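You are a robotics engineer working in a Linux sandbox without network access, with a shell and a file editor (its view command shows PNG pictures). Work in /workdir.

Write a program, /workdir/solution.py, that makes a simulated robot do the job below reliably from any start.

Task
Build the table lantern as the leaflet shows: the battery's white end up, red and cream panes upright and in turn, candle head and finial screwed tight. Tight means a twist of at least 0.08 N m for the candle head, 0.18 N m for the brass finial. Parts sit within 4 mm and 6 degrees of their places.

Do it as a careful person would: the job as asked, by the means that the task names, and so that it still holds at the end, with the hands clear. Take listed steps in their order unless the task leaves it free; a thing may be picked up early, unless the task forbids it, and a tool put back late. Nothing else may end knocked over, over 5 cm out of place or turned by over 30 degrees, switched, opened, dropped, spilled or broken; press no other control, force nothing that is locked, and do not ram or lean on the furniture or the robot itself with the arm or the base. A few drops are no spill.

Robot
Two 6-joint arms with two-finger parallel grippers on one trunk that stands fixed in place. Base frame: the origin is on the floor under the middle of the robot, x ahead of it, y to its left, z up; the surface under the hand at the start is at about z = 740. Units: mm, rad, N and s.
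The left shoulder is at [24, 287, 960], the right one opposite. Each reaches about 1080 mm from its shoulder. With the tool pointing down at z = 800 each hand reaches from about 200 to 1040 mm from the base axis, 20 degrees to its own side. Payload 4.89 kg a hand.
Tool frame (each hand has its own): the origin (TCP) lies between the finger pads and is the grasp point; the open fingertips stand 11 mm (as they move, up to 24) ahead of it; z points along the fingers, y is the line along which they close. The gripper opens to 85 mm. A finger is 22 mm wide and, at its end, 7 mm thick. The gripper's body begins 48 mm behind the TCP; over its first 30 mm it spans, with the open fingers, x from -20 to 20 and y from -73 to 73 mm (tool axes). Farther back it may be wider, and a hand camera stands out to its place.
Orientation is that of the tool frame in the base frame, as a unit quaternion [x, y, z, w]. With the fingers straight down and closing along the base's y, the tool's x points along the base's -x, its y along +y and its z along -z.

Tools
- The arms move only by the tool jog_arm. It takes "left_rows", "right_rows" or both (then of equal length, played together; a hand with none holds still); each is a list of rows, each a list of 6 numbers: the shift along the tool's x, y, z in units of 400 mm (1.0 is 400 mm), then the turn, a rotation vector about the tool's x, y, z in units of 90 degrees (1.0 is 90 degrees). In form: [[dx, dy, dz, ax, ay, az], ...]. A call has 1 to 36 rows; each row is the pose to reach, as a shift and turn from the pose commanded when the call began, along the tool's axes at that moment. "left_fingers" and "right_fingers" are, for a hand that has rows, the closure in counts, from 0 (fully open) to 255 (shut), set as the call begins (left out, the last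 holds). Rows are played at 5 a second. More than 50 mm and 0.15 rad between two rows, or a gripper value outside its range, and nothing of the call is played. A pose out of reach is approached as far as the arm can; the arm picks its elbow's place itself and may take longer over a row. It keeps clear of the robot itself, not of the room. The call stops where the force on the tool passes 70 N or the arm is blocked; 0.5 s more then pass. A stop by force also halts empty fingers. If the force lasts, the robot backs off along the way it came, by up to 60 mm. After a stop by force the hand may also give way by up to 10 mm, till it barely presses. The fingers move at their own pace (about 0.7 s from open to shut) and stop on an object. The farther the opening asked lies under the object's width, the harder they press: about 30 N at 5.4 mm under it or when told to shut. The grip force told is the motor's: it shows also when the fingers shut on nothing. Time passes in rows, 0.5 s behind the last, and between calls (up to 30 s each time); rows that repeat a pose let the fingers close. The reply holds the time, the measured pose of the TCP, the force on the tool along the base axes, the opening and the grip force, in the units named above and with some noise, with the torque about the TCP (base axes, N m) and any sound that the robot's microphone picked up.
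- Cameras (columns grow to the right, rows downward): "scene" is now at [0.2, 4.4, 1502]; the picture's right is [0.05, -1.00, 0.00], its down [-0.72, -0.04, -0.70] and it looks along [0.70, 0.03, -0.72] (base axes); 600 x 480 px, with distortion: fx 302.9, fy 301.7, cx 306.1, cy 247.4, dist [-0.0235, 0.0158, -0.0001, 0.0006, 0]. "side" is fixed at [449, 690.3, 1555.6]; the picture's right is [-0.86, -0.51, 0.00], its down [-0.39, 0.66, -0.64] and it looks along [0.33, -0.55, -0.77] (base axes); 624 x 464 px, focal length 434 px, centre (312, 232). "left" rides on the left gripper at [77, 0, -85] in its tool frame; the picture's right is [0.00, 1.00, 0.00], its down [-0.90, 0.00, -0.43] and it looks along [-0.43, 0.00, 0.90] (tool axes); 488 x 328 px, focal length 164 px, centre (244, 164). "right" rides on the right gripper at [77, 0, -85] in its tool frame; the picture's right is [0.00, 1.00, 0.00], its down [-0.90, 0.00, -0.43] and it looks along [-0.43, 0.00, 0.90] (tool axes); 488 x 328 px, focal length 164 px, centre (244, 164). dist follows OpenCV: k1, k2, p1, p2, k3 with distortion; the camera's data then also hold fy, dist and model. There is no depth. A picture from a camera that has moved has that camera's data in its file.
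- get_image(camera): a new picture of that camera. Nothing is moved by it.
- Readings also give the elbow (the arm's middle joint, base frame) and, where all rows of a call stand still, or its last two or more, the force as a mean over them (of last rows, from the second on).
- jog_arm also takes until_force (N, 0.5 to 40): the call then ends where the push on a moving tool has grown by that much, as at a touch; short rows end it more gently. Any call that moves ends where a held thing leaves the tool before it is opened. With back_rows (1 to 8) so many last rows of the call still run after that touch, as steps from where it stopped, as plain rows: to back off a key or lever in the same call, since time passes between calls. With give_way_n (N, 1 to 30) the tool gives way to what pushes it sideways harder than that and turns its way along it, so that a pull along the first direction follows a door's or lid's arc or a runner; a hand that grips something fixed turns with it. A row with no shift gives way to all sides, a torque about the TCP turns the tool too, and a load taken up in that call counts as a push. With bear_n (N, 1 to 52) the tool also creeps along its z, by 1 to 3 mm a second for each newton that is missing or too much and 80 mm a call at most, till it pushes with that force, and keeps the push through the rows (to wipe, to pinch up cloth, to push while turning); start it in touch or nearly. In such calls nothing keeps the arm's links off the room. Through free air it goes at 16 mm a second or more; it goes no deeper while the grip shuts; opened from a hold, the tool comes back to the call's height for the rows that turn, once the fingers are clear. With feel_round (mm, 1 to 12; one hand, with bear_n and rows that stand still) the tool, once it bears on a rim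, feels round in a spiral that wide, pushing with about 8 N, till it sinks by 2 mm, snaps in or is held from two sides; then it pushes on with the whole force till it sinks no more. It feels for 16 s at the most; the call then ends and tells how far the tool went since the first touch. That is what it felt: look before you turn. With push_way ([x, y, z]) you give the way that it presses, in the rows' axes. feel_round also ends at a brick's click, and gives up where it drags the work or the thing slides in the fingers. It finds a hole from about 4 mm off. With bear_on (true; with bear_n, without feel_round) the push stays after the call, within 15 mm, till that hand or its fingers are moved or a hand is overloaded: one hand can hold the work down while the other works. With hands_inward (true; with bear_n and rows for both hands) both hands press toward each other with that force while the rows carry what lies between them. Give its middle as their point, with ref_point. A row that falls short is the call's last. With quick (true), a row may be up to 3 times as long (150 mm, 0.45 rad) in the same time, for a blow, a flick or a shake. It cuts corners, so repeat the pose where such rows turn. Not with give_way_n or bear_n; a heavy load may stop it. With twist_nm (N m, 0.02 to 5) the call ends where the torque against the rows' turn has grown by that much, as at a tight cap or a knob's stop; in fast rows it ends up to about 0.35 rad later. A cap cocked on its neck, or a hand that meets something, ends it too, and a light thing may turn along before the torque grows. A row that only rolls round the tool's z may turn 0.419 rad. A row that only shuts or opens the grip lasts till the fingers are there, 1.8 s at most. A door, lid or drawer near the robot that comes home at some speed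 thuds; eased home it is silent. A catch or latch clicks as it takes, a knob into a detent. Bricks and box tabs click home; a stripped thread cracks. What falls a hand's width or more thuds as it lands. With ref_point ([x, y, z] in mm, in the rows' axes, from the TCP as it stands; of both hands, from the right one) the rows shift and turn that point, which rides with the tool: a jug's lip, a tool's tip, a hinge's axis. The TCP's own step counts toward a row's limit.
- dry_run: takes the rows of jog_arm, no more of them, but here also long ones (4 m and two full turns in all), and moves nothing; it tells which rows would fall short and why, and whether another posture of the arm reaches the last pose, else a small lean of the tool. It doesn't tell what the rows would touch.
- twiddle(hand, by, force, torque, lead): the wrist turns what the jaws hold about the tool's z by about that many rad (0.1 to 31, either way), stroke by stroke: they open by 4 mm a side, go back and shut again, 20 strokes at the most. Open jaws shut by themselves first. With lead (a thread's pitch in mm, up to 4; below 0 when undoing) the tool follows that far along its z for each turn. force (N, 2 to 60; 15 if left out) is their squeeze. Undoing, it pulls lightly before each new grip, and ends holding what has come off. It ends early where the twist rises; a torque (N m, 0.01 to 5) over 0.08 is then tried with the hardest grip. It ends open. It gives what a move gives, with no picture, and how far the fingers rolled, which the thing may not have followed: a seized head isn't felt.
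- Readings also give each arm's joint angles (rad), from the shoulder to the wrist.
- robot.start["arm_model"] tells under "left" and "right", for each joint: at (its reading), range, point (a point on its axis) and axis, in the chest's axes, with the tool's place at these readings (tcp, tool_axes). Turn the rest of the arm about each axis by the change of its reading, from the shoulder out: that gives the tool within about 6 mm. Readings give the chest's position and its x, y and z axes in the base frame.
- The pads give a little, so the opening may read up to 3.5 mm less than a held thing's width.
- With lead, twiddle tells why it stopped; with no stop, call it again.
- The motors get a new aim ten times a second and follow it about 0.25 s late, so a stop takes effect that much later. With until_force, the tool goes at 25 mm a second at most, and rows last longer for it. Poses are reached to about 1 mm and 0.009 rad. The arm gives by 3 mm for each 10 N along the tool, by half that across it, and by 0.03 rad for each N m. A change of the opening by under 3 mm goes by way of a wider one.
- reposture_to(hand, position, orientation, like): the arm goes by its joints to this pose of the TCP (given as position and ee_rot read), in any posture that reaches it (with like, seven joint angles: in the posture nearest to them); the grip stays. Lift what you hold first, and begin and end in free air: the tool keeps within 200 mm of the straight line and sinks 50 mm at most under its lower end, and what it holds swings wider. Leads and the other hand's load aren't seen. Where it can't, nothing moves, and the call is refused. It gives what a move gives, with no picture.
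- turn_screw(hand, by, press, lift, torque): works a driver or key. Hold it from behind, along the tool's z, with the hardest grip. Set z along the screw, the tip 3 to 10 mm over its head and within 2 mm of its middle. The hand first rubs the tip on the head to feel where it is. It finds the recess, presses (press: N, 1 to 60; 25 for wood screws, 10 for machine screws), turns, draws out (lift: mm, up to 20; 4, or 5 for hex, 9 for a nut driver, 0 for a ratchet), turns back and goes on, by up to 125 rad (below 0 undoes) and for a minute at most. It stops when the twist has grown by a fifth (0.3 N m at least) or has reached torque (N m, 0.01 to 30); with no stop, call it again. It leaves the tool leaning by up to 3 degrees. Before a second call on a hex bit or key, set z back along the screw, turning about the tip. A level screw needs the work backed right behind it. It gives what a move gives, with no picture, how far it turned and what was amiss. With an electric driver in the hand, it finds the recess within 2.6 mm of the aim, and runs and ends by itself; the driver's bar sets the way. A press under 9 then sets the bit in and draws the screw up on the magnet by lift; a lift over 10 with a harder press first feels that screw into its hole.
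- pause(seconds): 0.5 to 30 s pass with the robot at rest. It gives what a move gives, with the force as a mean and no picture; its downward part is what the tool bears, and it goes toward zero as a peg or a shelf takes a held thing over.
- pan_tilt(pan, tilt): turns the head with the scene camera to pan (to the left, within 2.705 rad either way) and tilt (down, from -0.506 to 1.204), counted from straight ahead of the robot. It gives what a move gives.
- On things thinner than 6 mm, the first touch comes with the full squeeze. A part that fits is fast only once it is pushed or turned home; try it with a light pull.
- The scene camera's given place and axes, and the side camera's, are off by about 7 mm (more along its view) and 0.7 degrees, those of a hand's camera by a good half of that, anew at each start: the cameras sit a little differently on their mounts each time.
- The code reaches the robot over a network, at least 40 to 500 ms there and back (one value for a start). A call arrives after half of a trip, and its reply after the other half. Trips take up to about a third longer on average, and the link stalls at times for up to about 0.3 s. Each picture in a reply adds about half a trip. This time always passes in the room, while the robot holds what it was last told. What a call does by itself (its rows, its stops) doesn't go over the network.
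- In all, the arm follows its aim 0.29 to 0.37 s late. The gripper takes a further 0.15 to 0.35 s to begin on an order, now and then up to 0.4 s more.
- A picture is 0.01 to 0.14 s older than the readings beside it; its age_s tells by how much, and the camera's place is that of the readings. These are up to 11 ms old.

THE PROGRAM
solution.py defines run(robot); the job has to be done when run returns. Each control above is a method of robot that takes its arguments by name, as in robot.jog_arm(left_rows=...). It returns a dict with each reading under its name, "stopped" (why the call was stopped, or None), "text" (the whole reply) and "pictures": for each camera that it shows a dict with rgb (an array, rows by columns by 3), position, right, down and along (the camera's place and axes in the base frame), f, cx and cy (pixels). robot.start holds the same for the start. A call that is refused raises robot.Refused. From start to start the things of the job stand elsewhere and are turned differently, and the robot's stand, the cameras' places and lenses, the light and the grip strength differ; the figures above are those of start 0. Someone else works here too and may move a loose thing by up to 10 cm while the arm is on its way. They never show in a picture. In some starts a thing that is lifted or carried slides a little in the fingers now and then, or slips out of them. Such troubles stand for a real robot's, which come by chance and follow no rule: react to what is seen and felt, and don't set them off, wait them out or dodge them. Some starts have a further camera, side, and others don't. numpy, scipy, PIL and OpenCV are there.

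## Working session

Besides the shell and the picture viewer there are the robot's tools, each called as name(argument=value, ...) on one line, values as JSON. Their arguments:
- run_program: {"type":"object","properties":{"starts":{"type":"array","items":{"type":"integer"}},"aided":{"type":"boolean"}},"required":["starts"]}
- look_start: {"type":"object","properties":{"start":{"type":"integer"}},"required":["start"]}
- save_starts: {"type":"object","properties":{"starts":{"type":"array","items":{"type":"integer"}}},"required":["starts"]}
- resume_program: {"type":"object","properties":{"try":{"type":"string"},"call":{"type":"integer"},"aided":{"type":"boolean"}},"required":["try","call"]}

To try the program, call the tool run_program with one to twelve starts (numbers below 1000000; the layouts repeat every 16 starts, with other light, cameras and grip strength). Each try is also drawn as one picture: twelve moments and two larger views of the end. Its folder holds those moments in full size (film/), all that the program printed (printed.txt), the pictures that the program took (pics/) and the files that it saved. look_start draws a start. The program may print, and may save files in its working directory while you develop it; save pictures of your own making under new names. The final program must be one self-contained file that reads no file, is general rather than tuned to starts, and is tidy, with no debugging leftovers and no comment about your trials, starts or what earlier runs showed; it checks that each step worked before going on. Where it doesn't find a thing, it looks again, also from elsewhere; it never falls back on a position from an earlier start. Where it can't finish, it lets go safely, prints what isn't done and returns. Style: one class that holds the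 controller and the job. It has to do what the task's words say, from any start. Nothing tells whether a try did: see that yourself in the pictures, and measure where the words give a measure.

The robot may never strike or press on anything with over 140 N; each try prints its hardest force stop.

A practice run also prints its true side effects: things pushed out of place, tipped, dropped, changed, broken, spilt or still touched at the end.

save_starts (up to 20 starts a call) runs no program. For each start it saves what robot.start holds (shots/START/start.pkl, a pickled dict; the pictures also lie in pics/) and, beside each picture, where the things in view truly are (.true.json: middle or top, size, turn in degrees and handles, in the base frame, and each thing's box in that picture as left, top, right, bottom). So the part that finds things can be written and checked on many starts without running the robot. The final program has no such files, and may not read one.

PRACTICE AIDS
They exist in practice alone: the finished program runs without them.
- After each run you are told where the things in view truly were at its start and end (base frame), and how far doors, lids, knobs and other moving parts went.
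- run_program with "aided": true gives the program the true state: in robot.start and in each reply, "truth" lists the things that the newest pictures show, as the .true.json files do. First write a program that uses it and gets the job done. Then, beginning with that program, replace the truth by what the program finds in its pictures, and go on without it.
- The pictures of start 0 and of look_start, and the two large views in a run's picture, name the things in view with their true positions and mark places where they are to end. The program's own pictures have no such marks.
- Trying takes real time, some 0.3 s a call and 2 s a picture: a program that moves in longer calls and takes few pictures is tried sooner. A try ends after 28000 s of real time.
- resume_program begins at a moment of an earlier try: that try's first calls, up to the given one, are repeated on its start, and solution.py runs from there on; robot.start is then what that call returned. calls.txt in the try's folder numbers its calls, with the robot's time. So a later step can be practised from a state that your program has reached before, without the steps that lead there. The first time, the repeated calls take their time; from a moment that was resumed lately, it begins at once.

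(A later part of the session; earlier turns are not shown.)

run_program(starts=[51,52,53,54,55,56,57,58,59,60,61,62])

```text
start 51: the program ran to its end; ended at 28 s after 14 calls; force stops 0; side effects: none; picture: runs/029_start51/film.png
truly, at the start (base frame, mm): lantern base middle [776.0, 104.0, 772.0], turned 90.0 degrees; lantern post middle [791.0, 394.0, 817.0], turned 178.0 degrees; red lantern pane middle [774.0, -61.0, 808.0], turned 1.0 degrees; lantern post middle [788.0, 325.0, 817.0], turned 178.0 degrees; cream lantern pane middle [776.0, -166.0, 808.0], turned 1.0 degrees; lantern post middle [785.0, 255.0, 817.0], turned 178.0 degrees; red lantern pane middle [774.0, -96.0, 808.0], turned 1.0 degrees; lantern post middle [845.0, 392.0, 817.0], turned 178.0 degrees; cream lantern pane middle [776.0, -201.0, 808.0], turned 1.0 degrees; lantern post middle [842.0, 322.0, 817.0], turned 178.0 degrees; red lantern pane middle [775.0, -131.0, 808.0], turned 1.0 degrees; lantern post middle [839.0, 252.0, 817.0], turned 178.0 degrees; cream lantern pane middle [777.0, -236.0, 808.0], turned 1.0 degrees; blue battery middle [845.0, 522.0, 764.0], turned 139.0 degrees; frosted chimney middle [607.0, 1.0, 790.0], turned 162.0 degrees; lantern crown middle [644.0, 329.0, 779.0], turned -98.0 degrees
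truly, at the end (base frame, mm): lantern base middle [776.0, 104.0, 772.0], turned 90.0 degrees; lantern post middle [791.0, 394.0, 817.0], turned 178.0 degrees; red lantern pane middle [774.0, -61.0, 808.0], turned 1.0 degrees; lantern post middle [788.0, 325.0, 817.0], turned 178.0 degrees; cream lantern pane middle [776.0, -166.0, 808.0], turned 1.0 degrees; lantern post middle [785.0, 255.0, 817.0], turned 178.0 degrees; red lantern pane middle [774.0, -96.0, 808.0], turned 1.0 degrees; lantern post middle [845.0, 392.0, 817.0], turned 178.0 degrees; cream lantern pane middle [776.0, -201.0, 808.0], turned 1.0 degrees; lantern post middle [842.0, 322.0, 817.0], turned 178.0 degrees; red lantern pane middle [775.0, -131.0, 808.0], turned 1.0 degrees; lantern post middle [839.0, 252.0, 817.0], turned 178.0 degrees; cream lantern pane middle [777.0, -236.0, 808.0], turned 1.0 degrees; blue battery middle [845.0, 522.0, 764.0], turned 139.0 degrees; frosted chimney middle [607.0, 1.0, 790.0], turned 162.0 degrees; lantern crown middle [644.0, 329.0, 779.0], turned -98.0 degrees
FAILED 14 ValueError: need at least one array to concatenate

start 52: the program ran to its end; ended at 29 s after 14 calls; force stops 0; side effects: none; picture: runs/029_start52/film.png
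truly, at the start (base frame, mm): lantern base middle [807.0, 262.0, 772.0], turned -90.0 degrees; lantern post middle [798.0, 574.0, 817.0], turned -175.0 degrees; red lantern pane middle [869.0, 67.0, 808.0], turned -5.0 degrees; lantern post middle [805.0, 505.0, 817.0], turned -175.0 degrees; cream lantern pane middle [859.0, -37.0, 808.0], turned -5.0 degrees; lantern post middle [811.0, 435.0, 817.0], turned -175.0 degrees; red lantern pane middle [866.0, 32.0, 808.0], turned -5.0 degrees; lantern post middle [852.0, 579.0, 817.0], turned -175.0 degrees; cream lantern pane middle [856.0, -72.0, 808.0], turned -5.0 degrees; lantern post middle [858.0, 510.0, 817.0], turned -175.0 degrees; red lantern pane middle [862.0, -2.0, 808.0], turned -5.0 degrees; lantern post middle [865.0, 440.0, 817.0], turned -175.0 degrees; cream lantern pane middle [852.0, -107.0, 808.0], turned -5.0 degrees; blue battery middle [913.0, 692.0, 764.0], turned 148.0 degrees; frosted chimney middle [591.0, 203.0, 790.0], turned 166.0 degrees; lantern crown middle [651.0, 502.0, 779.0], turned -96.0 degrees
truly, at the end (base frame, mm): lantern base middle [807.0, 262.0, 772.0], turned -90.0 degrees; lantern post middle [798.0, 574.0, 817.0], turned -175.0 degrees; red lantern pane middle [869.0, 67.0, 808.0], turned -5.0 degrees; lantern post middle [805.0, 505.0, 817.0], turned -175.0 degrees; cream lantern pane middle [859.0, -37.0, 808.0], turned -5.0 degrees; lantern post middle [811.0, 435.0, 817.0], turned -175.0 degrees; red lantern pane middle [866.0, 32.0, 808.0], turned -5.0 degrees; lantern post middle [852.0, 579.0, 817.0], turned -175.0 degrees; cream lantern pane middle [856.0, -72.0, 808.0], turned -5.0 degrees; lantern post middle [858.0, 510.0, 817.0], turned -175.0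 degrees; red lantern pane middle [862.0, -2.0, 808.0], turned -5.0 degrees; lantern post middle [865.0, 440.0, 817.0], turned -175.0 degrees; cream lantern pane middle [852.0, -107.0, 808.0], turned -5.0 degrees; blue battery middle [913.0, 692.0, 764.0], turned 148.0 degrees; frosted chimney middle [591.0, 203.0, 790.0], turned 166.0 degrees; lantern crown middle [651.0, 502.0, 779.0], turned -96.0 degrees
FAILED 14 ValueError: need at least one array to concatenate

start 53: the program ran to its end; ended at 30 s after 14 calls; force stops 0; side effects: none; picture: runs/029_start53/film.png
truly, at the start (base frame, mm): lantern base middle [782.0, 278.0, 772.0], turned -91.0 degrees; lantern post middle [847.0, 612.0, 817.0], turned -176.0 degrees; red lantern pane middle [855.0, 52.0, 808.0], turned 3.0 degrees; lantern post middle [852.0, 543.0, 817.0], turned -176.0 degrees; cream lantern pane middle [860.0, -53.0, 808.0], turned 3.0 degrees; lantern post middle [856.0, 473.0, 817.0], turned -176.0 degrees; red lantern pane middle [857.0, 17.0, 808.0], turned 3.0 degrees; lantern post middle [901.0, 616.0, 817.0], turned -176.0 degrees; cream lantern pane middle [862.0, -88.0, 808.0], turned 3.0 degrees; lantern post middle [905.0, 546.0, 817.0], turned -176.0 degrees; red lantern pane middle [859.0, -18.0, 808.0], turned 3.0 degrees; lantern post middle [910.0, 476.0, 817.0], turned -176.0 degrees; cream lantern pane middle [864.0, -123.0, 808.0], turned 3.0 degrees; blue battery middle [577.0, 452.0, 764.0], turned 58.0 degrees; frosted chimney middle [585.0, 341.0, 790.0], turned 43.0 degrees; lantern crown middle [701.0, 504.0, 779.0], turned -86.0 degrees
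truly, at the end (base frame, mm): lantern base middle [782.0, 278.0, 772.0], turned -91.0 degrees; lantern post middle [847.0, 612.0, 817.0], turned -176.0 degrees; red lantern pane middle [855.0, 52.0, 808.0], turned 3.0 degrees; lantern post middle [852.0, 543.0, 817.0], turned -176.0 degrees; cream lantern pane middle [860.0, -53.0, 808.0], turned 3.0 degrees; lantern post middle [856.0, 473.0, 817.0], turned -176.0 degrees; red lantern pane middle [857.0, 17.0, 808.0], turned 3.0 degrees; lantern post middle [901.0, 616.0, 817.0], turned -176.0 degrees; cream lantern pane middle [862.0, -88.0, 808.0], turned 3.0 degrees; lantern post middle [905.0, 546.0, 817.0], turned -176.0 degrees; red lantern pane middle [859.0, -18.0, 808.0], turned 3.0 degrees; lantern post middle [910.0, 476.0, 817.0], turned -176.0 degrees; cream lantern pane middle [864.0, -123.0, 808.0], turned 3.0 degrees; blue battery middle [577.0, 452.0, 764.0], turned 58.0 degrees; frosted chimney middle [585.0, 341.0, 790.0], turned 43.0 degrees; lantern crown middle [701.0, 504.0, 779.0], turned -86.0 degrees
FAILED 14 ValueError: need at least one array to concatenate

start 54: the program ran to its end; ended at 28 s after 14 calls; force stops 0; side effects: none; picture: runs/029_start54/film.png
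truly, at the start (base frame, mm): lantern base middle [829.0, 259.0, 772.0], turned -102.0 degrees; lantern post middle [818.0, 562.0, 817.0], turned 175.0 degrees; red lantern pane middle [828.0, 103.0, 808.0], turned 21.0 degrees; lantern post middle [813.0, 493.0, 817.0], turned 175.0 degrees; cream lantern pane middle [866.0, 5.0, 808.0], turned 21.0 degrees; lantern post middle [807.0, 423.0, 817.0], turned 175.0 degrees; red lantern pane middle [841.0, 71.0, 808.0], turned 21.0 degrees; lantern post middle [872.0, 558.0, 817.0], turned 175.0 degrees; cream lantern pane middle [878.0, -27.0, 808.0], turned 21.0 degrees; lantern post middle [867.0, 488.0, 817.0], turned 175.0 degrees; red lantern pane middle [853.0, 38.0, 808.0], turned 21.0 degrees; lantern post middle [861.0, 419.0, 817.0], turned 175.0 degrees; cream lantern pane middle [891.0, -60.0, 808.0], turned 21.0 degrees; blue battery middle [865.0, 646.0, 764.0], turned 111.0 degrees; frosted chimney middle [653.0, 135.0, 790.0], turned -112.0 degrees; lantern crown middle [627.0, 489.0, 779.0], turned -89.0 degrees
truly, at the end (base frame, mm): lantern base middle [829.0, 259.0, 772.0], turned -102.0 degrees; lantern post middle [818.0, 562.0, 817.0], turned 175.0 degrees; red lantern pane middle [828.0, 103.0, 808.0], turned 21.0 degrees; lantern post middle [813.0, 493.0, 817.0], turned 175.0 degrees; cream lantern pane middle [866.0, 5.0, 808.0], turned 21.0 degrees; lantern post middle [807.0, 423.0, 817.0], turned 175.0 degrees; red lantern pane middle [841.0, 71.0, 808.0], turned 21.0 degrees; lantern post middle [872.0, 558.0, 817.0], turned 175.0 degrees; cream lantern pane middle [878.0, -27.0, 808.0], turned 21.0 degrees; lantern post middle [867.0, 488.0, 817.0], turned 175.0 degrees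; red lantern pane middle [853.0, 38.0, 808.0], turned 21.0 degrees; lantern post middle [861.0, 419.0, 817.0], turned 175.0 degrees; cream lantern pane middle [891.0, -60.0, 808.0], turned 21.0 degrees; blue battery middle [865.0, 646.0, 764.0], turned 111.0 degrees; frosted chimney middle [653.0, 135.0, 790.0], turned -112.0 degrees; lantern crown middle [627.0, 489.0, 779.0], turned -89.0 degrees
FAILED 14 ValueError: need at least one array to concatenate

start 55: the program ran to its end; ended at 28 s after 14 calls; force stops 0; side effects: none; picture: runs/029_start55/film.png
truly, at the start (base frame, mm): lantern base middle [803.0, 101.0, 772.0], turned -90.0 degrees; lantern post middle [797.0, 391.0, 817.0], turned -171.0 degrees; red lantern pane middle [845.0, -106.0, 808.0], turned -2.0 degrees; lantern post middle [809.0, 322.0, 817.0], turned -171.0 degrees; cream lantern pane middle [841.0, -211.0, 808.0], turned -2.0 degrees; lantern post middle [820.0, 253.0, 817.0], turned -171.0 degrees; red lantern pane middle [844.0, -141.0, 808.0], turned -2.0 degrees; lantern post middle [851.0, 400.0, 817.0], turned -171.0 degrees; cream lantern pane middle [840.0, -246.0, 808.0], turned -2.0 degrees; lantern post middle [862.0, 331.0, 817.0], turned -171.0 degrees; red lantern pane middle [843.0, -176.0, 808.0], turned -2.0 degrees; lantern post middle [874.0, 262.0, 817.0], turned -171.0 degrees; cream lantern pane middle [839.0, -281.0, 808.0], turned -2.0 degrees; blue battery middle [762.0, 592.0, 764.0], turned -9.0 degrees; frosted chimney middle [642.0, 105.0, 790.0], turned -32.0 degrees; lantern crown middle [633.0, 340.0, 779.0], turned -90.0 degrees
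truly, at the end (base frame, mm): lantern base middle [803.0, 101.0, 772.0], turned -90.0 degrees; lantern post middle [797.0, 391.0, 817.0], turned -171.0 degrees; red lantern pane middle [845.0, -106.0, 808.0], turned -2.0 degrees; lantern post middle [809.0, 322.0, 817.0], turned -171.0 degrees; cream lantern pane middle [841.0, -211.0, 808.0], turned -2.0 degrees; lantern post middle [820.0, 253.0, 817.0], turned -171.0 degrees; red lantern pane middle [844.0, -141.0, 808.0], turned -2.0 degrees; lantern post middle [851.0, 400.0, 817.0], turned -171.0 degrees; cream lantern pane middle [840.0, -246.0, 808.0], turned -2.0 degrees; lantern post middle [862.0, 331.0, 817.0], turned -171.0 degrees; red lantern pane middle [843.0, -176.0, 808.0], turned -2.0 degrees; lantern post middle [874.0, 262.0, 817.0], turned -171.0 degrees; cream lantern pane middle [839.0, -281.0, 808.0], turned -2.0 degrees; blue battery middle [762.0, 592.0, 764.0], turned -9.0 degrees; frosted chimney middle [642.0, 105.0, 790.0], turned -32.0 degrees; lantern crown middle [633.0, 340.0, 779.0], turned -90.0 degrees
FAILED 14 ValueError: need at least one array to concatenate

start 56: the program ran to its end; ended at 30 s after 14 calls; force stops 0; side effects: none; picture: runs/029_start56/film.png
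truly, at the start (base frame, mm): lantern base middle [754.0, 200.0, 772.0], turned -91.0 degrees; lantern post middle [827.0, 516.0, 817.0], turned -174.0 degrees; red lantern pane middle [788.0, 45.0, 808.0], turned 2.0 degrees; lantern post middle [834.0, 446.0, 817.0], turned -174.0 degrees; cream lantern pane middle [792.0, -60.0, 808.0], turned 2.0 degrees; lantern post middle [841.0, 377.0, 817.0], turned -174.0 degrees; red lantern pane middle [789.0, 10.0, 808.0], turned 2.0 degrees; lantern post middle [881.0, 521.0, 817.0], turned -174.0 degrees; cream lantern pane middle [793.0, -95.0, 808.0], turned 2.0 degrees; lantern post middle [888.0, 452.0, 817.0], turned -174.0 degrees; red lantern pane middle [790.0, -25.0, 808.0], turned 2.0 degrees; lantern post middle [895.0, 382.0, 817.0], turned -174.0 degrees; cream lantern pane middle [794.0, -130.0, 808.0], turned 2.0 degrees; blue battery middle [1021.0, 486.0, 764.0], turned 55.0 degrees; frosted chimney middle [637.0, 50.0, 790.0], turned -101.0 degrees; lantern crown middle [695.0, 436.0, 779.0], turned -89.0 degrees
truly, at the end (base frame, mm): lantern base middle [754.0, 200.0, 772.0], turned -91.0 degrees; lantern post middle [827.0, 516.0, 817.0], turned -174.0 degrees; red lantern pane middle [788.0, 45.0, 808.0], turned 2.0 degrees; lantern post middle [834.0, 446.0, 817.0], turned -174.0 degrees; cream lantern pane middle [792.0, -60.0, 808.0], turned 2.0 degrees; lantern post middle [841.0, 377.0, 817.0], turned -174.0 degrees; red lantern pane middle [789.0, 10.0, 808.0], turned 2.0 degrees; lantern post middle [881.0, 521.0, 817.0], turned -174.0 degrees; cream lantern pane middle [793.0, -95.0, 808.0], turned 2.0 degrees; lantern post middle [888.0, 452.0, 817.0], turned -174.0 degrees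; red lantern pane middle [790.0, -25.0, 808.0], turned 2.0 degrees; lantern post middle [895.0, 382.0, 817.0], turned -174.0 degrees; cream lantern pane middle [794.0, -130.0, 808.0], turned 2.0 degrees; blue battery middle [1021.0, 486.0, 764.0], turned 55.0 degrees; frosted chimney middle [637.0, 50.0, 790.0], turned -101.0 degrees; lantern crown middle [695.0, 436.0, 779.0], turned -89.0 degrees
FAILED 14 ValueError: need at least one array to concatenate

start 57: the program ran to its end; ended at 33 s after 14 calls; force stops 0; side effects: none; picture: runs/029_start57/film.png
truly, at the start (base frame, mm): lantern base middle [810.0, 191.0, 772.0], turned -62.0 degrees; lantern post middle [846.0, 522.0, 817.0], turned 173.0 degrees; red lantern pane middle [868.0, 6.0, 808.0], turned 2.0 degrees; lantern post middle [838.0, 452.0, 817.0], turned 173.0 degrees; cream lantern pane middle [871.0, -99.0, 808.0], turned 2.0 degrees; lantern post middle [830.0, 383.0, 817.0], turned 173.0 degrees; red lantern pane middle [869.0, -29.0, 808.0], turned 2.0 degrees; lantern post middle [900.0, 515.0, 817.0], turned 173.0 degrees; cream lantern pane middle [872.0, -134.0, 808.0], turned 2.0 degrees; lantern post middle [892.0, 446.0, 817.0], turned 173.0 degrees; red lantern pane middle [870.0, -64.0, 808.0], turned 2.0 degrees; lantern post middle [884.0, 376.0, 817.0], turned 173.0 degrees; cream lantern pane middle [873.0, -169.0, 808.0], turned 2.0 degrees; blue battery middle [758.0, 464.0, 764.0], turned 142.0 degrees; frosted chimney middle [596.0, 217.0, 790.0], turned 108.0 degrees; lantern crown middle [639.0, 454.0, 779.0], turned 84.0 degrees
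truly, at the end (base frame, mm): lantern base middle [810.0, 191.0, 772.0], turned -62.0 degrees; lantern post middle [846.0, 522.0, 817.0], turned 173.0 degrees; red lantern pane middle [868.0, 6.0, 808.0], turned 2.0 degrees; lantern post middle [838.0, 452.0, 817.0], turned 173.0 degrees; cream lantern pane middle [871.0, -99.0, 808.0], turned 2.0 degrees; lantern post middle [830.0, 383.0, 817.0], turned 173.0 degrees; red lantern pane middle [869.0, -29.0, 808.0], turned 2.0 degrees; lantern post middle [900.0, 515.0, 817.0], turned 173.0 degrees; cream lantern pane middle [872.0, -134.0, 808.0], turned 2.0 degrees; lantern post middle [892.0, 446.0, 817.0], turned 173.0 degrees; red lantern pane middle [870.0, -64.0, 808.0], turned 2.0 degrees; lantern post middle [884.0, 376.0, 817.0], turned 173.0 degrees; cream lantern pane middle [873.0, -169.0, 808.0], turned 2.0 degrees; blue battery middle [758.0, 464.0, 764.0], turned 142.0 degrees; frosted chimney middle [596.0, 217.0, 790.0], turned 108.0 degrees; lantern crown middle [639.0, 454.0, 779.0], turned 84.0 degrees
FAILED 14 ValueError: need at least one array to concatenate

start 58: the program ran to its end; ended at 27 s after 14 calls; force stops 0; side effects: none; picture: runs/029_start58/film.png
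truly, at the start (base frame, mm): lantern base middle [766.0, 60.0, 772.0], turned 172.0 degrees; lantern post middle [744.0, 357.0, 817.0], turned -171.0 degrees; red lantern pane middle [802.0, -96.0, 808.0], turned 2.0 degrees; lantern post middle [755.0, 288.0, 817.0], turned -171.0 degrees; cream lantern pane middle [805.0, -201.0, 808.0], turned 2.0 degrees; lantern post middle [765.0, 218.0, 817.0], turned -171.0 degrees; red lantern pane middle [803.0, -131.0, 808.0], turned 2.0 degrees; lantern post middle [797.0, 365.0, 817.0], turned -171.0 degrees; cream lantern pane middle [806.0, -236.0, 808.0], turned 2.0 degrees; lantern post middle [808.0, 296.0, 817.0], turned -171.0 degrees; red lantern pane middle [804.0, -166.0, 808.0], turned 2.0 degrees; lantern post middle [819.0, 227.0, 817.0], turned -171.0 degrees; cream lantern pane middle [807.0, -271.0, 808.0], turned 2.0 degrees; blue battery middle [780.0, 495.0, 764.0], turned 7.0 degrees; frosted chimney middle [557.0, -65.0, 790.0], turned -109.0 degrees; lantern crown middle [593.0, 301.0, 779.0], turned -11.0 degrees
truly, at the end (base frame, mm): lantern base middle [766.0, 60.0, 772.0], turned 172.0 degrees; lantern post middle [744.0, 357.0, 817.0], turned -171.0 degrees; red lantern pane middle [802.0, -96.0, 808.0], turned 2.0 degrees; lantern post middle [755.0, 288.0, 817.0], turned -171.0 degrees; cream lantern pane middle [805.0, -201.0, 808.0], turned 2.0 degrees; lantern post middle [765.0, 218.0, 817.0], turned -171.0 degrees; red lantern pane middle [803.0, -131.0, 808.0], turned 2.0 degrees; lantern post middle [797.0, 365.0, 817.0], turned -171.0 degrees; cream lantern pane middle [806.0, -236.0, 808.0], turned 2.0 degrees; lantern post middle [808.0, 296.0, 817.0], turned -171.0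 degrees; red lantern pane middle [804.0, -166.0, 808.0], turned 2.0 degrees; lantern post middle [819.0, 227.0, 817.0], turned -171.0 degrees; cream lantern pane middle [807.0, -271.0, 808.0], turned 2.0 degrees; blue battery middle [780.0, 495.0, 764.0], turned 7.0 degrees; frosted chimney middle [557.0, -65.0, 790.0], turned -109.0 degrees; lantern crown middle [593.0, 301.0, 779.0], turned -11.0 degrees
FAILED 14 ValueError: need at least one array to concatenate

start 59: the program ran to its end; ended at 31 s after 14 calls; force stops 0; side effects: none; picture: runs/029_start59/film.png
truly, at the start (base frame, mm): lantern base middle [871.0, 55.0, 772.0], turned -168.0 degrees; lantern post middle [891.0, 420.0, 817.0], turned 166.0 degrees; red lantern pane middle [931.0, -141.0, 808.0], turned -3.0 degrees; lantern post middle [873.0, 352.0, 817.0], turned 166.0 degrees; cream lantern pane middle [926.0, -246.0, 808.0], turned -3.0 degrees; lantern post middle [856.0, 284.0, 817.0], turned 166.0 degrees; red lantern pane middle [929.0, -176.0, 808.0], turned -3.0 degrees; lantern post middle [943.0, 406.0, 817.0], turned 166.0 degrees; cream lantern pane middle [924.0, -281.0, 808.0], turned -3.0 degrees; lantern post middle [926.0, 338.0, 817.0], turned 166.0 degrees; red lantern pane middle [927.0, -211.0, 808.0], turned -3.0 degrees; lantern post middle [908.0, 271.0, 817.0], turned 166.0 degrees; cream lantern pane middle [922.0, -316.0, 808.0], turned -3.0 degrees; blue battery middle [731.0, 525.0, 764.0], turned 29.0 degrees; frosted chimney middle [694.0, -100.0, 790.0], turned 36.0 degrees; lantern crown middle [724.0, 297.0, 779.0], turned -89.0 degrees
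truly, at the end (base frame, mm): lantern base middle [871.0, 55.0, 772.0], turned -168.0 degrees; lantern post middle [891.0, 420.0, 817.0], turned 166.0 degrees; red lantern pane middle [931.0, -141.0, 808.0], turned -3.0 degrees; lantern post middle [873.0, 352.0, 817.0], turned 166.0 degrees; cream lantern pane middle [926.0, -246.0, 808.0], turned -3.0 degrees; lantern post middle [856.0, 284.0, 817.0], turned 166.0 degrees; red lantern pane middle [929.0, -176.0, 808.0], turned -3.0 degrees; lantern post middle [943.0, 406.0, 817.0], turned 166.0 degrees; cream lantern pane middle [924.0, -281.0, 808.0], turned -3.0 degrees; lantern post middle [926.0, 338.0, 817.0], turned 166.0 degrees; red lantern pane middle [927.0, -211.0, 808.0], turned -3.0 degrees; lantern post middle [908.0, 271.0, 817.0], turned 166.0 degrees; cream lantern pane middle [922.0, -316.0, 808.0], turned -3.0 degrees; blue battery middle [731.0, 525.0, 764.0], turned 29.0 degrees; frosted chimney middle [694.0, -100.0, 790.0], turned 36.0 degrees; lantern crown middle [724.0, 297.0, 779.0], turned -89.0 degrees
FAILED 14 ValueError: need at least one array to concatenate

start 60: the program ran to its end; ended at 30 s after 14 calls; force stops 0; side effects: none; picture: runs/029_start60/film.png
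truly, at the start (base frame, mm): lantern base middle [774.0, 234.0, 772.0], turned 3.0 degrees; lantern post middle [769.0, 618.0, 817.0], turned -179.0 degrees; red lantern pane middle [779.0, 32.0, 808.0], turned 17.0 degrees; lantern post middle [769.0, 548.0, 817.0], turned -179.0 degrees; cream lantern pane middle [809.0, -68.0, 808.0], turned 17.0 degrees; lantern post middle [770.0, 478.0, 817.0], turned -179.0 degrees; red lantern pane middle [789.0, -1.0, 808.0], turned 17.0 degrees; lantern post middle [823.0, 619.0, 817.0], turned -179.0 degrees; cream lantern pane middle [820.0, -102.0, 808.0], turned 17.0 degrees; lantern post middle [823.0, 549.0, 817.0], turned -179.0 degrees; red lantern pane middle [799.0, -35.0, 808.0], turned 17.0 degrees; lantern post middle [824.0, 479.0, 817.0], turned -179.0 degrees; cream lantern pane middle [830.0, -135.0, 808.0], turned 17.0 degrees; blue battery middle [832.0, 378.0, 764.0], turned -76.0 degrees; frosted chimney middle [621.0, 163.0, 790.0], turned -70.0 degrees; lantern crown middle [598.0, 465.0, 779.0], turned -88.0 degrees
truly, at the end (base frame, mm): lantern base middle [774.0, 234.0, 772.0], turned 3.0 degrees; lantern post middle [769.0, 618.0, 817.0], turned -179.0 degrees; red lantern pane middle [779.0, 32.0, 808.0], turned 17.0 degrees; lantern post middle [769.0, 548.0, 817.0], turned -179.0 degrees; cream lantern pane middle [809.0, -68.0, 808.0], turned 17.0 degrees; lantern post middle [770.0, 478.0, 817.0], turned -179.0 degrees; red lantern pane middle [789.0, -1.0, 808.0], turned 17.0 degrees; lantern post middle [823.0, 619.0, 817.0], turned -179.0 degrees; cream lantern pane middle [820.0, -102.0, 808.0], turned 17.0 degrees; lantern post middle [823.0, 549.0, 817.0], turned -179.0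 degrees; red lantern pane middle [799.0, -35.0, 808.0], turned 17.0 degrees; lantern post middle [824.0, 479.0, 817.0], turned -179.0 degrees; cream lantern pane middle [830.0, -135.0, 808.0], turned 17.0 degrees; blue battery middle [832.0, 378.0, 764.0], turned -76.0 degrees; frosted chimney middle [621.0, 163.0, 790.0], turned -70.0 degrees; lantern crown middle [598.0, 465.0, 779.0], turned -88.0 degrees
FAILED 14 ValueError: need at least one array to concatenate

start 61: the program ran to its end; ended at 29 s after 14 calls; force stops 0; side effects: none; picture: runs/029_start61/film.png
truly, at the start (base frame, mm): lantern base middle [790.0, 136.0, 772.0], turned 158.0 degrees; lantern post middle [834.0, 437.0, 817.0], turned -178.0 degrees; red lantern pane middle [888.0, -42.0, 808.0], turned -16.0 degrees; lantern post middle [837.0, 368.0, 817.0], turned -178.0 degrees; cream lantern pane middle [859.0, -143.0, 808.0], turned -16.0 degrees; lantern post middle [840.0, 298.0, 817.0], turned -178.0 degrees; red lantern pane middle [878.0, -76.0, 808.0], turned -16.0 degrees; lantern post middle [888.0, 440.0, 817.0], turned -178.0 degrees; cream lantern pane middle [850.0, -177.0, 808.0], turned -16.0 degrees; lantern post middle [891.0, 370.0, 817.0], turned -178.0 degrees; red lantern pane middle [869.0, -110.0, 808.0], turned -16.0 degrees; lantern post middle [894.0, 300.0, 817.0], turned -178.0 degrees; cream lantern pane middle [840.0, -211.0, 808.0], turned -16.0 degrees; blue battery middle [968.0, 458.0, 764.0], turned -47.0 degrees; frosted chimney middle [626.0, 87.0, 790.0], turned 2.0 degrees; lantern crown middle [677.0, 403.0, 779.0], turned -79.0 degrees
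truly, at the end (base frame, mm): lantern base middle [790.0, 136.0, 772.0], turned 158.0 degrees; lantern post middle [834.0, 437.0, 817.0], turned -178.0 degrees; red lantern pane middle [888.0, -42.0, 808.0], turned -16.0 degrees; lantern post middle [837.0, 368.0, 817.0], turned -178.0 degrees; cream lantern pane middle [859.0, -143.0, 808.0], turned -16.0 degrees; lantern post middle [840.0, 298.0, 817.0], turned -178.0 degrees; red lantern pane middle [878.0, -76.0, 808.0], turned -16.0 degrees; lantern post middle [888.0, 440.0, 817.0], turned -178.0 degrees; cream lantern pane middle [850.0, -177.0, 808.0], turned -16.0 degrees; lantern post middle [891.0, 370.0, 817.0], turned -178.0 degrees; red lantern pane middle [869.0, -110.0, 808.0], turned -16.0 degrees; lantern post middle [894.0, 300.0, 817.0], turned -178.0 degrees; cream lantern pane middle [840.0, -211.0, 808.0], turned -16.0 degrees; blue battery middle [968.0, 458.0, 764.0], turned -47.0 degrees; frosted chimney middle [626.0, 87.0, 790.0], turned 2.0 degrees; lantern crown middle [677.0, 403.0, 779.0], turned -79.0 degrees
FAILED 14 ValueError: need at least one array to concatenate

start 62: the program ran to its end; ended at 29 s after 14 calls; force stops 0; side effects: none; picture: runs/029_start62/film.png
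truly, at the start (base frame, mm): lantern base middle [840.0, 105.0, 772.0], turned 176.0 degrees; lantern post middle [887.0, 417.0, 817.0], turned -177.0 degrees; red lantern pane middle [936.0, -96.0, 808.0], turned -12.0 degrees; lantern post middle [890.0, 348.0, 817.0], turned -177.0 degrees; cream lantern pane middle [915.0, -198.0, 808.0], turned -12.0 degrees; lantern post middle [894.0, 278.0, 817.0], turned -177.0 degrees; red lantern pane middle [929.0, -130.0, 808.0], turned -12.0 degrees; lantern post middle [941.0, 420.0, 817.0], turned -177.0 degrees; cream lantern pane middle [907.0, -232.0, 808.0], turned -12.0 degrees; lantern post middle [944.0, 350.0, 817.0], turned -177.0 degrees; red lantern pane middle [922.0, -164.0, 808.0], turned -12.0 degrees; lantern post middle [948.0, 280.0, 817.0], turned -177.0 degrees; cream lantern pane middle [900.0, -267.0, 808.0], turned -12.0 degrees; blue battery middle [677.0, 555.0, 764.0], turned 98.0 degrees; frosted chimney middle [632.0, 155.0, 790.0], turned -96.0 degrees; lantern crown middle [728.0, 363.0, 779.0], turned 179.0 degrees
truly, at the end (base frame, mm): lantern base middle [840.0, 105.0, 772.0], turned 176.0 degrees; lantern post middle [887.0, 417.0, 817.0], turned -177.0 degrees; red lantern pane middle [936.0, -96.0, 808.0], turned -12.0 degrees; lantern post middle [890.0, 348.0, 817.0], turned -177.0 degrees; cream lantern pane middle [915.0, -198.0, 808.0], turned -12.0 degrees; lantern post middle [894.0, 278.0, 817.0], turned -177.0 degrees; red lantern pane middle [929.0, -130.0, 808.0], turned -12.0 degrees; lantern post middle [941.0, 420.0, 817.0], turned -177.0 degrees; cream lantern pane middle [907.0, -232.0, 808.0], turned -12.0 degrees; lantern post middle [944.0, 350.0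, 817.0], turned -177.0 degrees; red lantern pane middle [922.0, -164.0, 808.0], turned -12.0 degrees; lantern post middle [948.0, 280.0, 817.0], turned -177.0 degrees; cream lantern pane middle [900.0, -267.0, 808.0], turned -12.0 degrees; blue battery middle [677.0, 555.0, 764.0], turned 98.0 degrees; frosted chimney middle [632.0, 155.0, 790.0], turned -96.0 degrees; lantern crown middle [728.0, 363.0, 779.0], turned 179.0 degrees
FAILED 14 ValueError: need at least one array to concatenate
```

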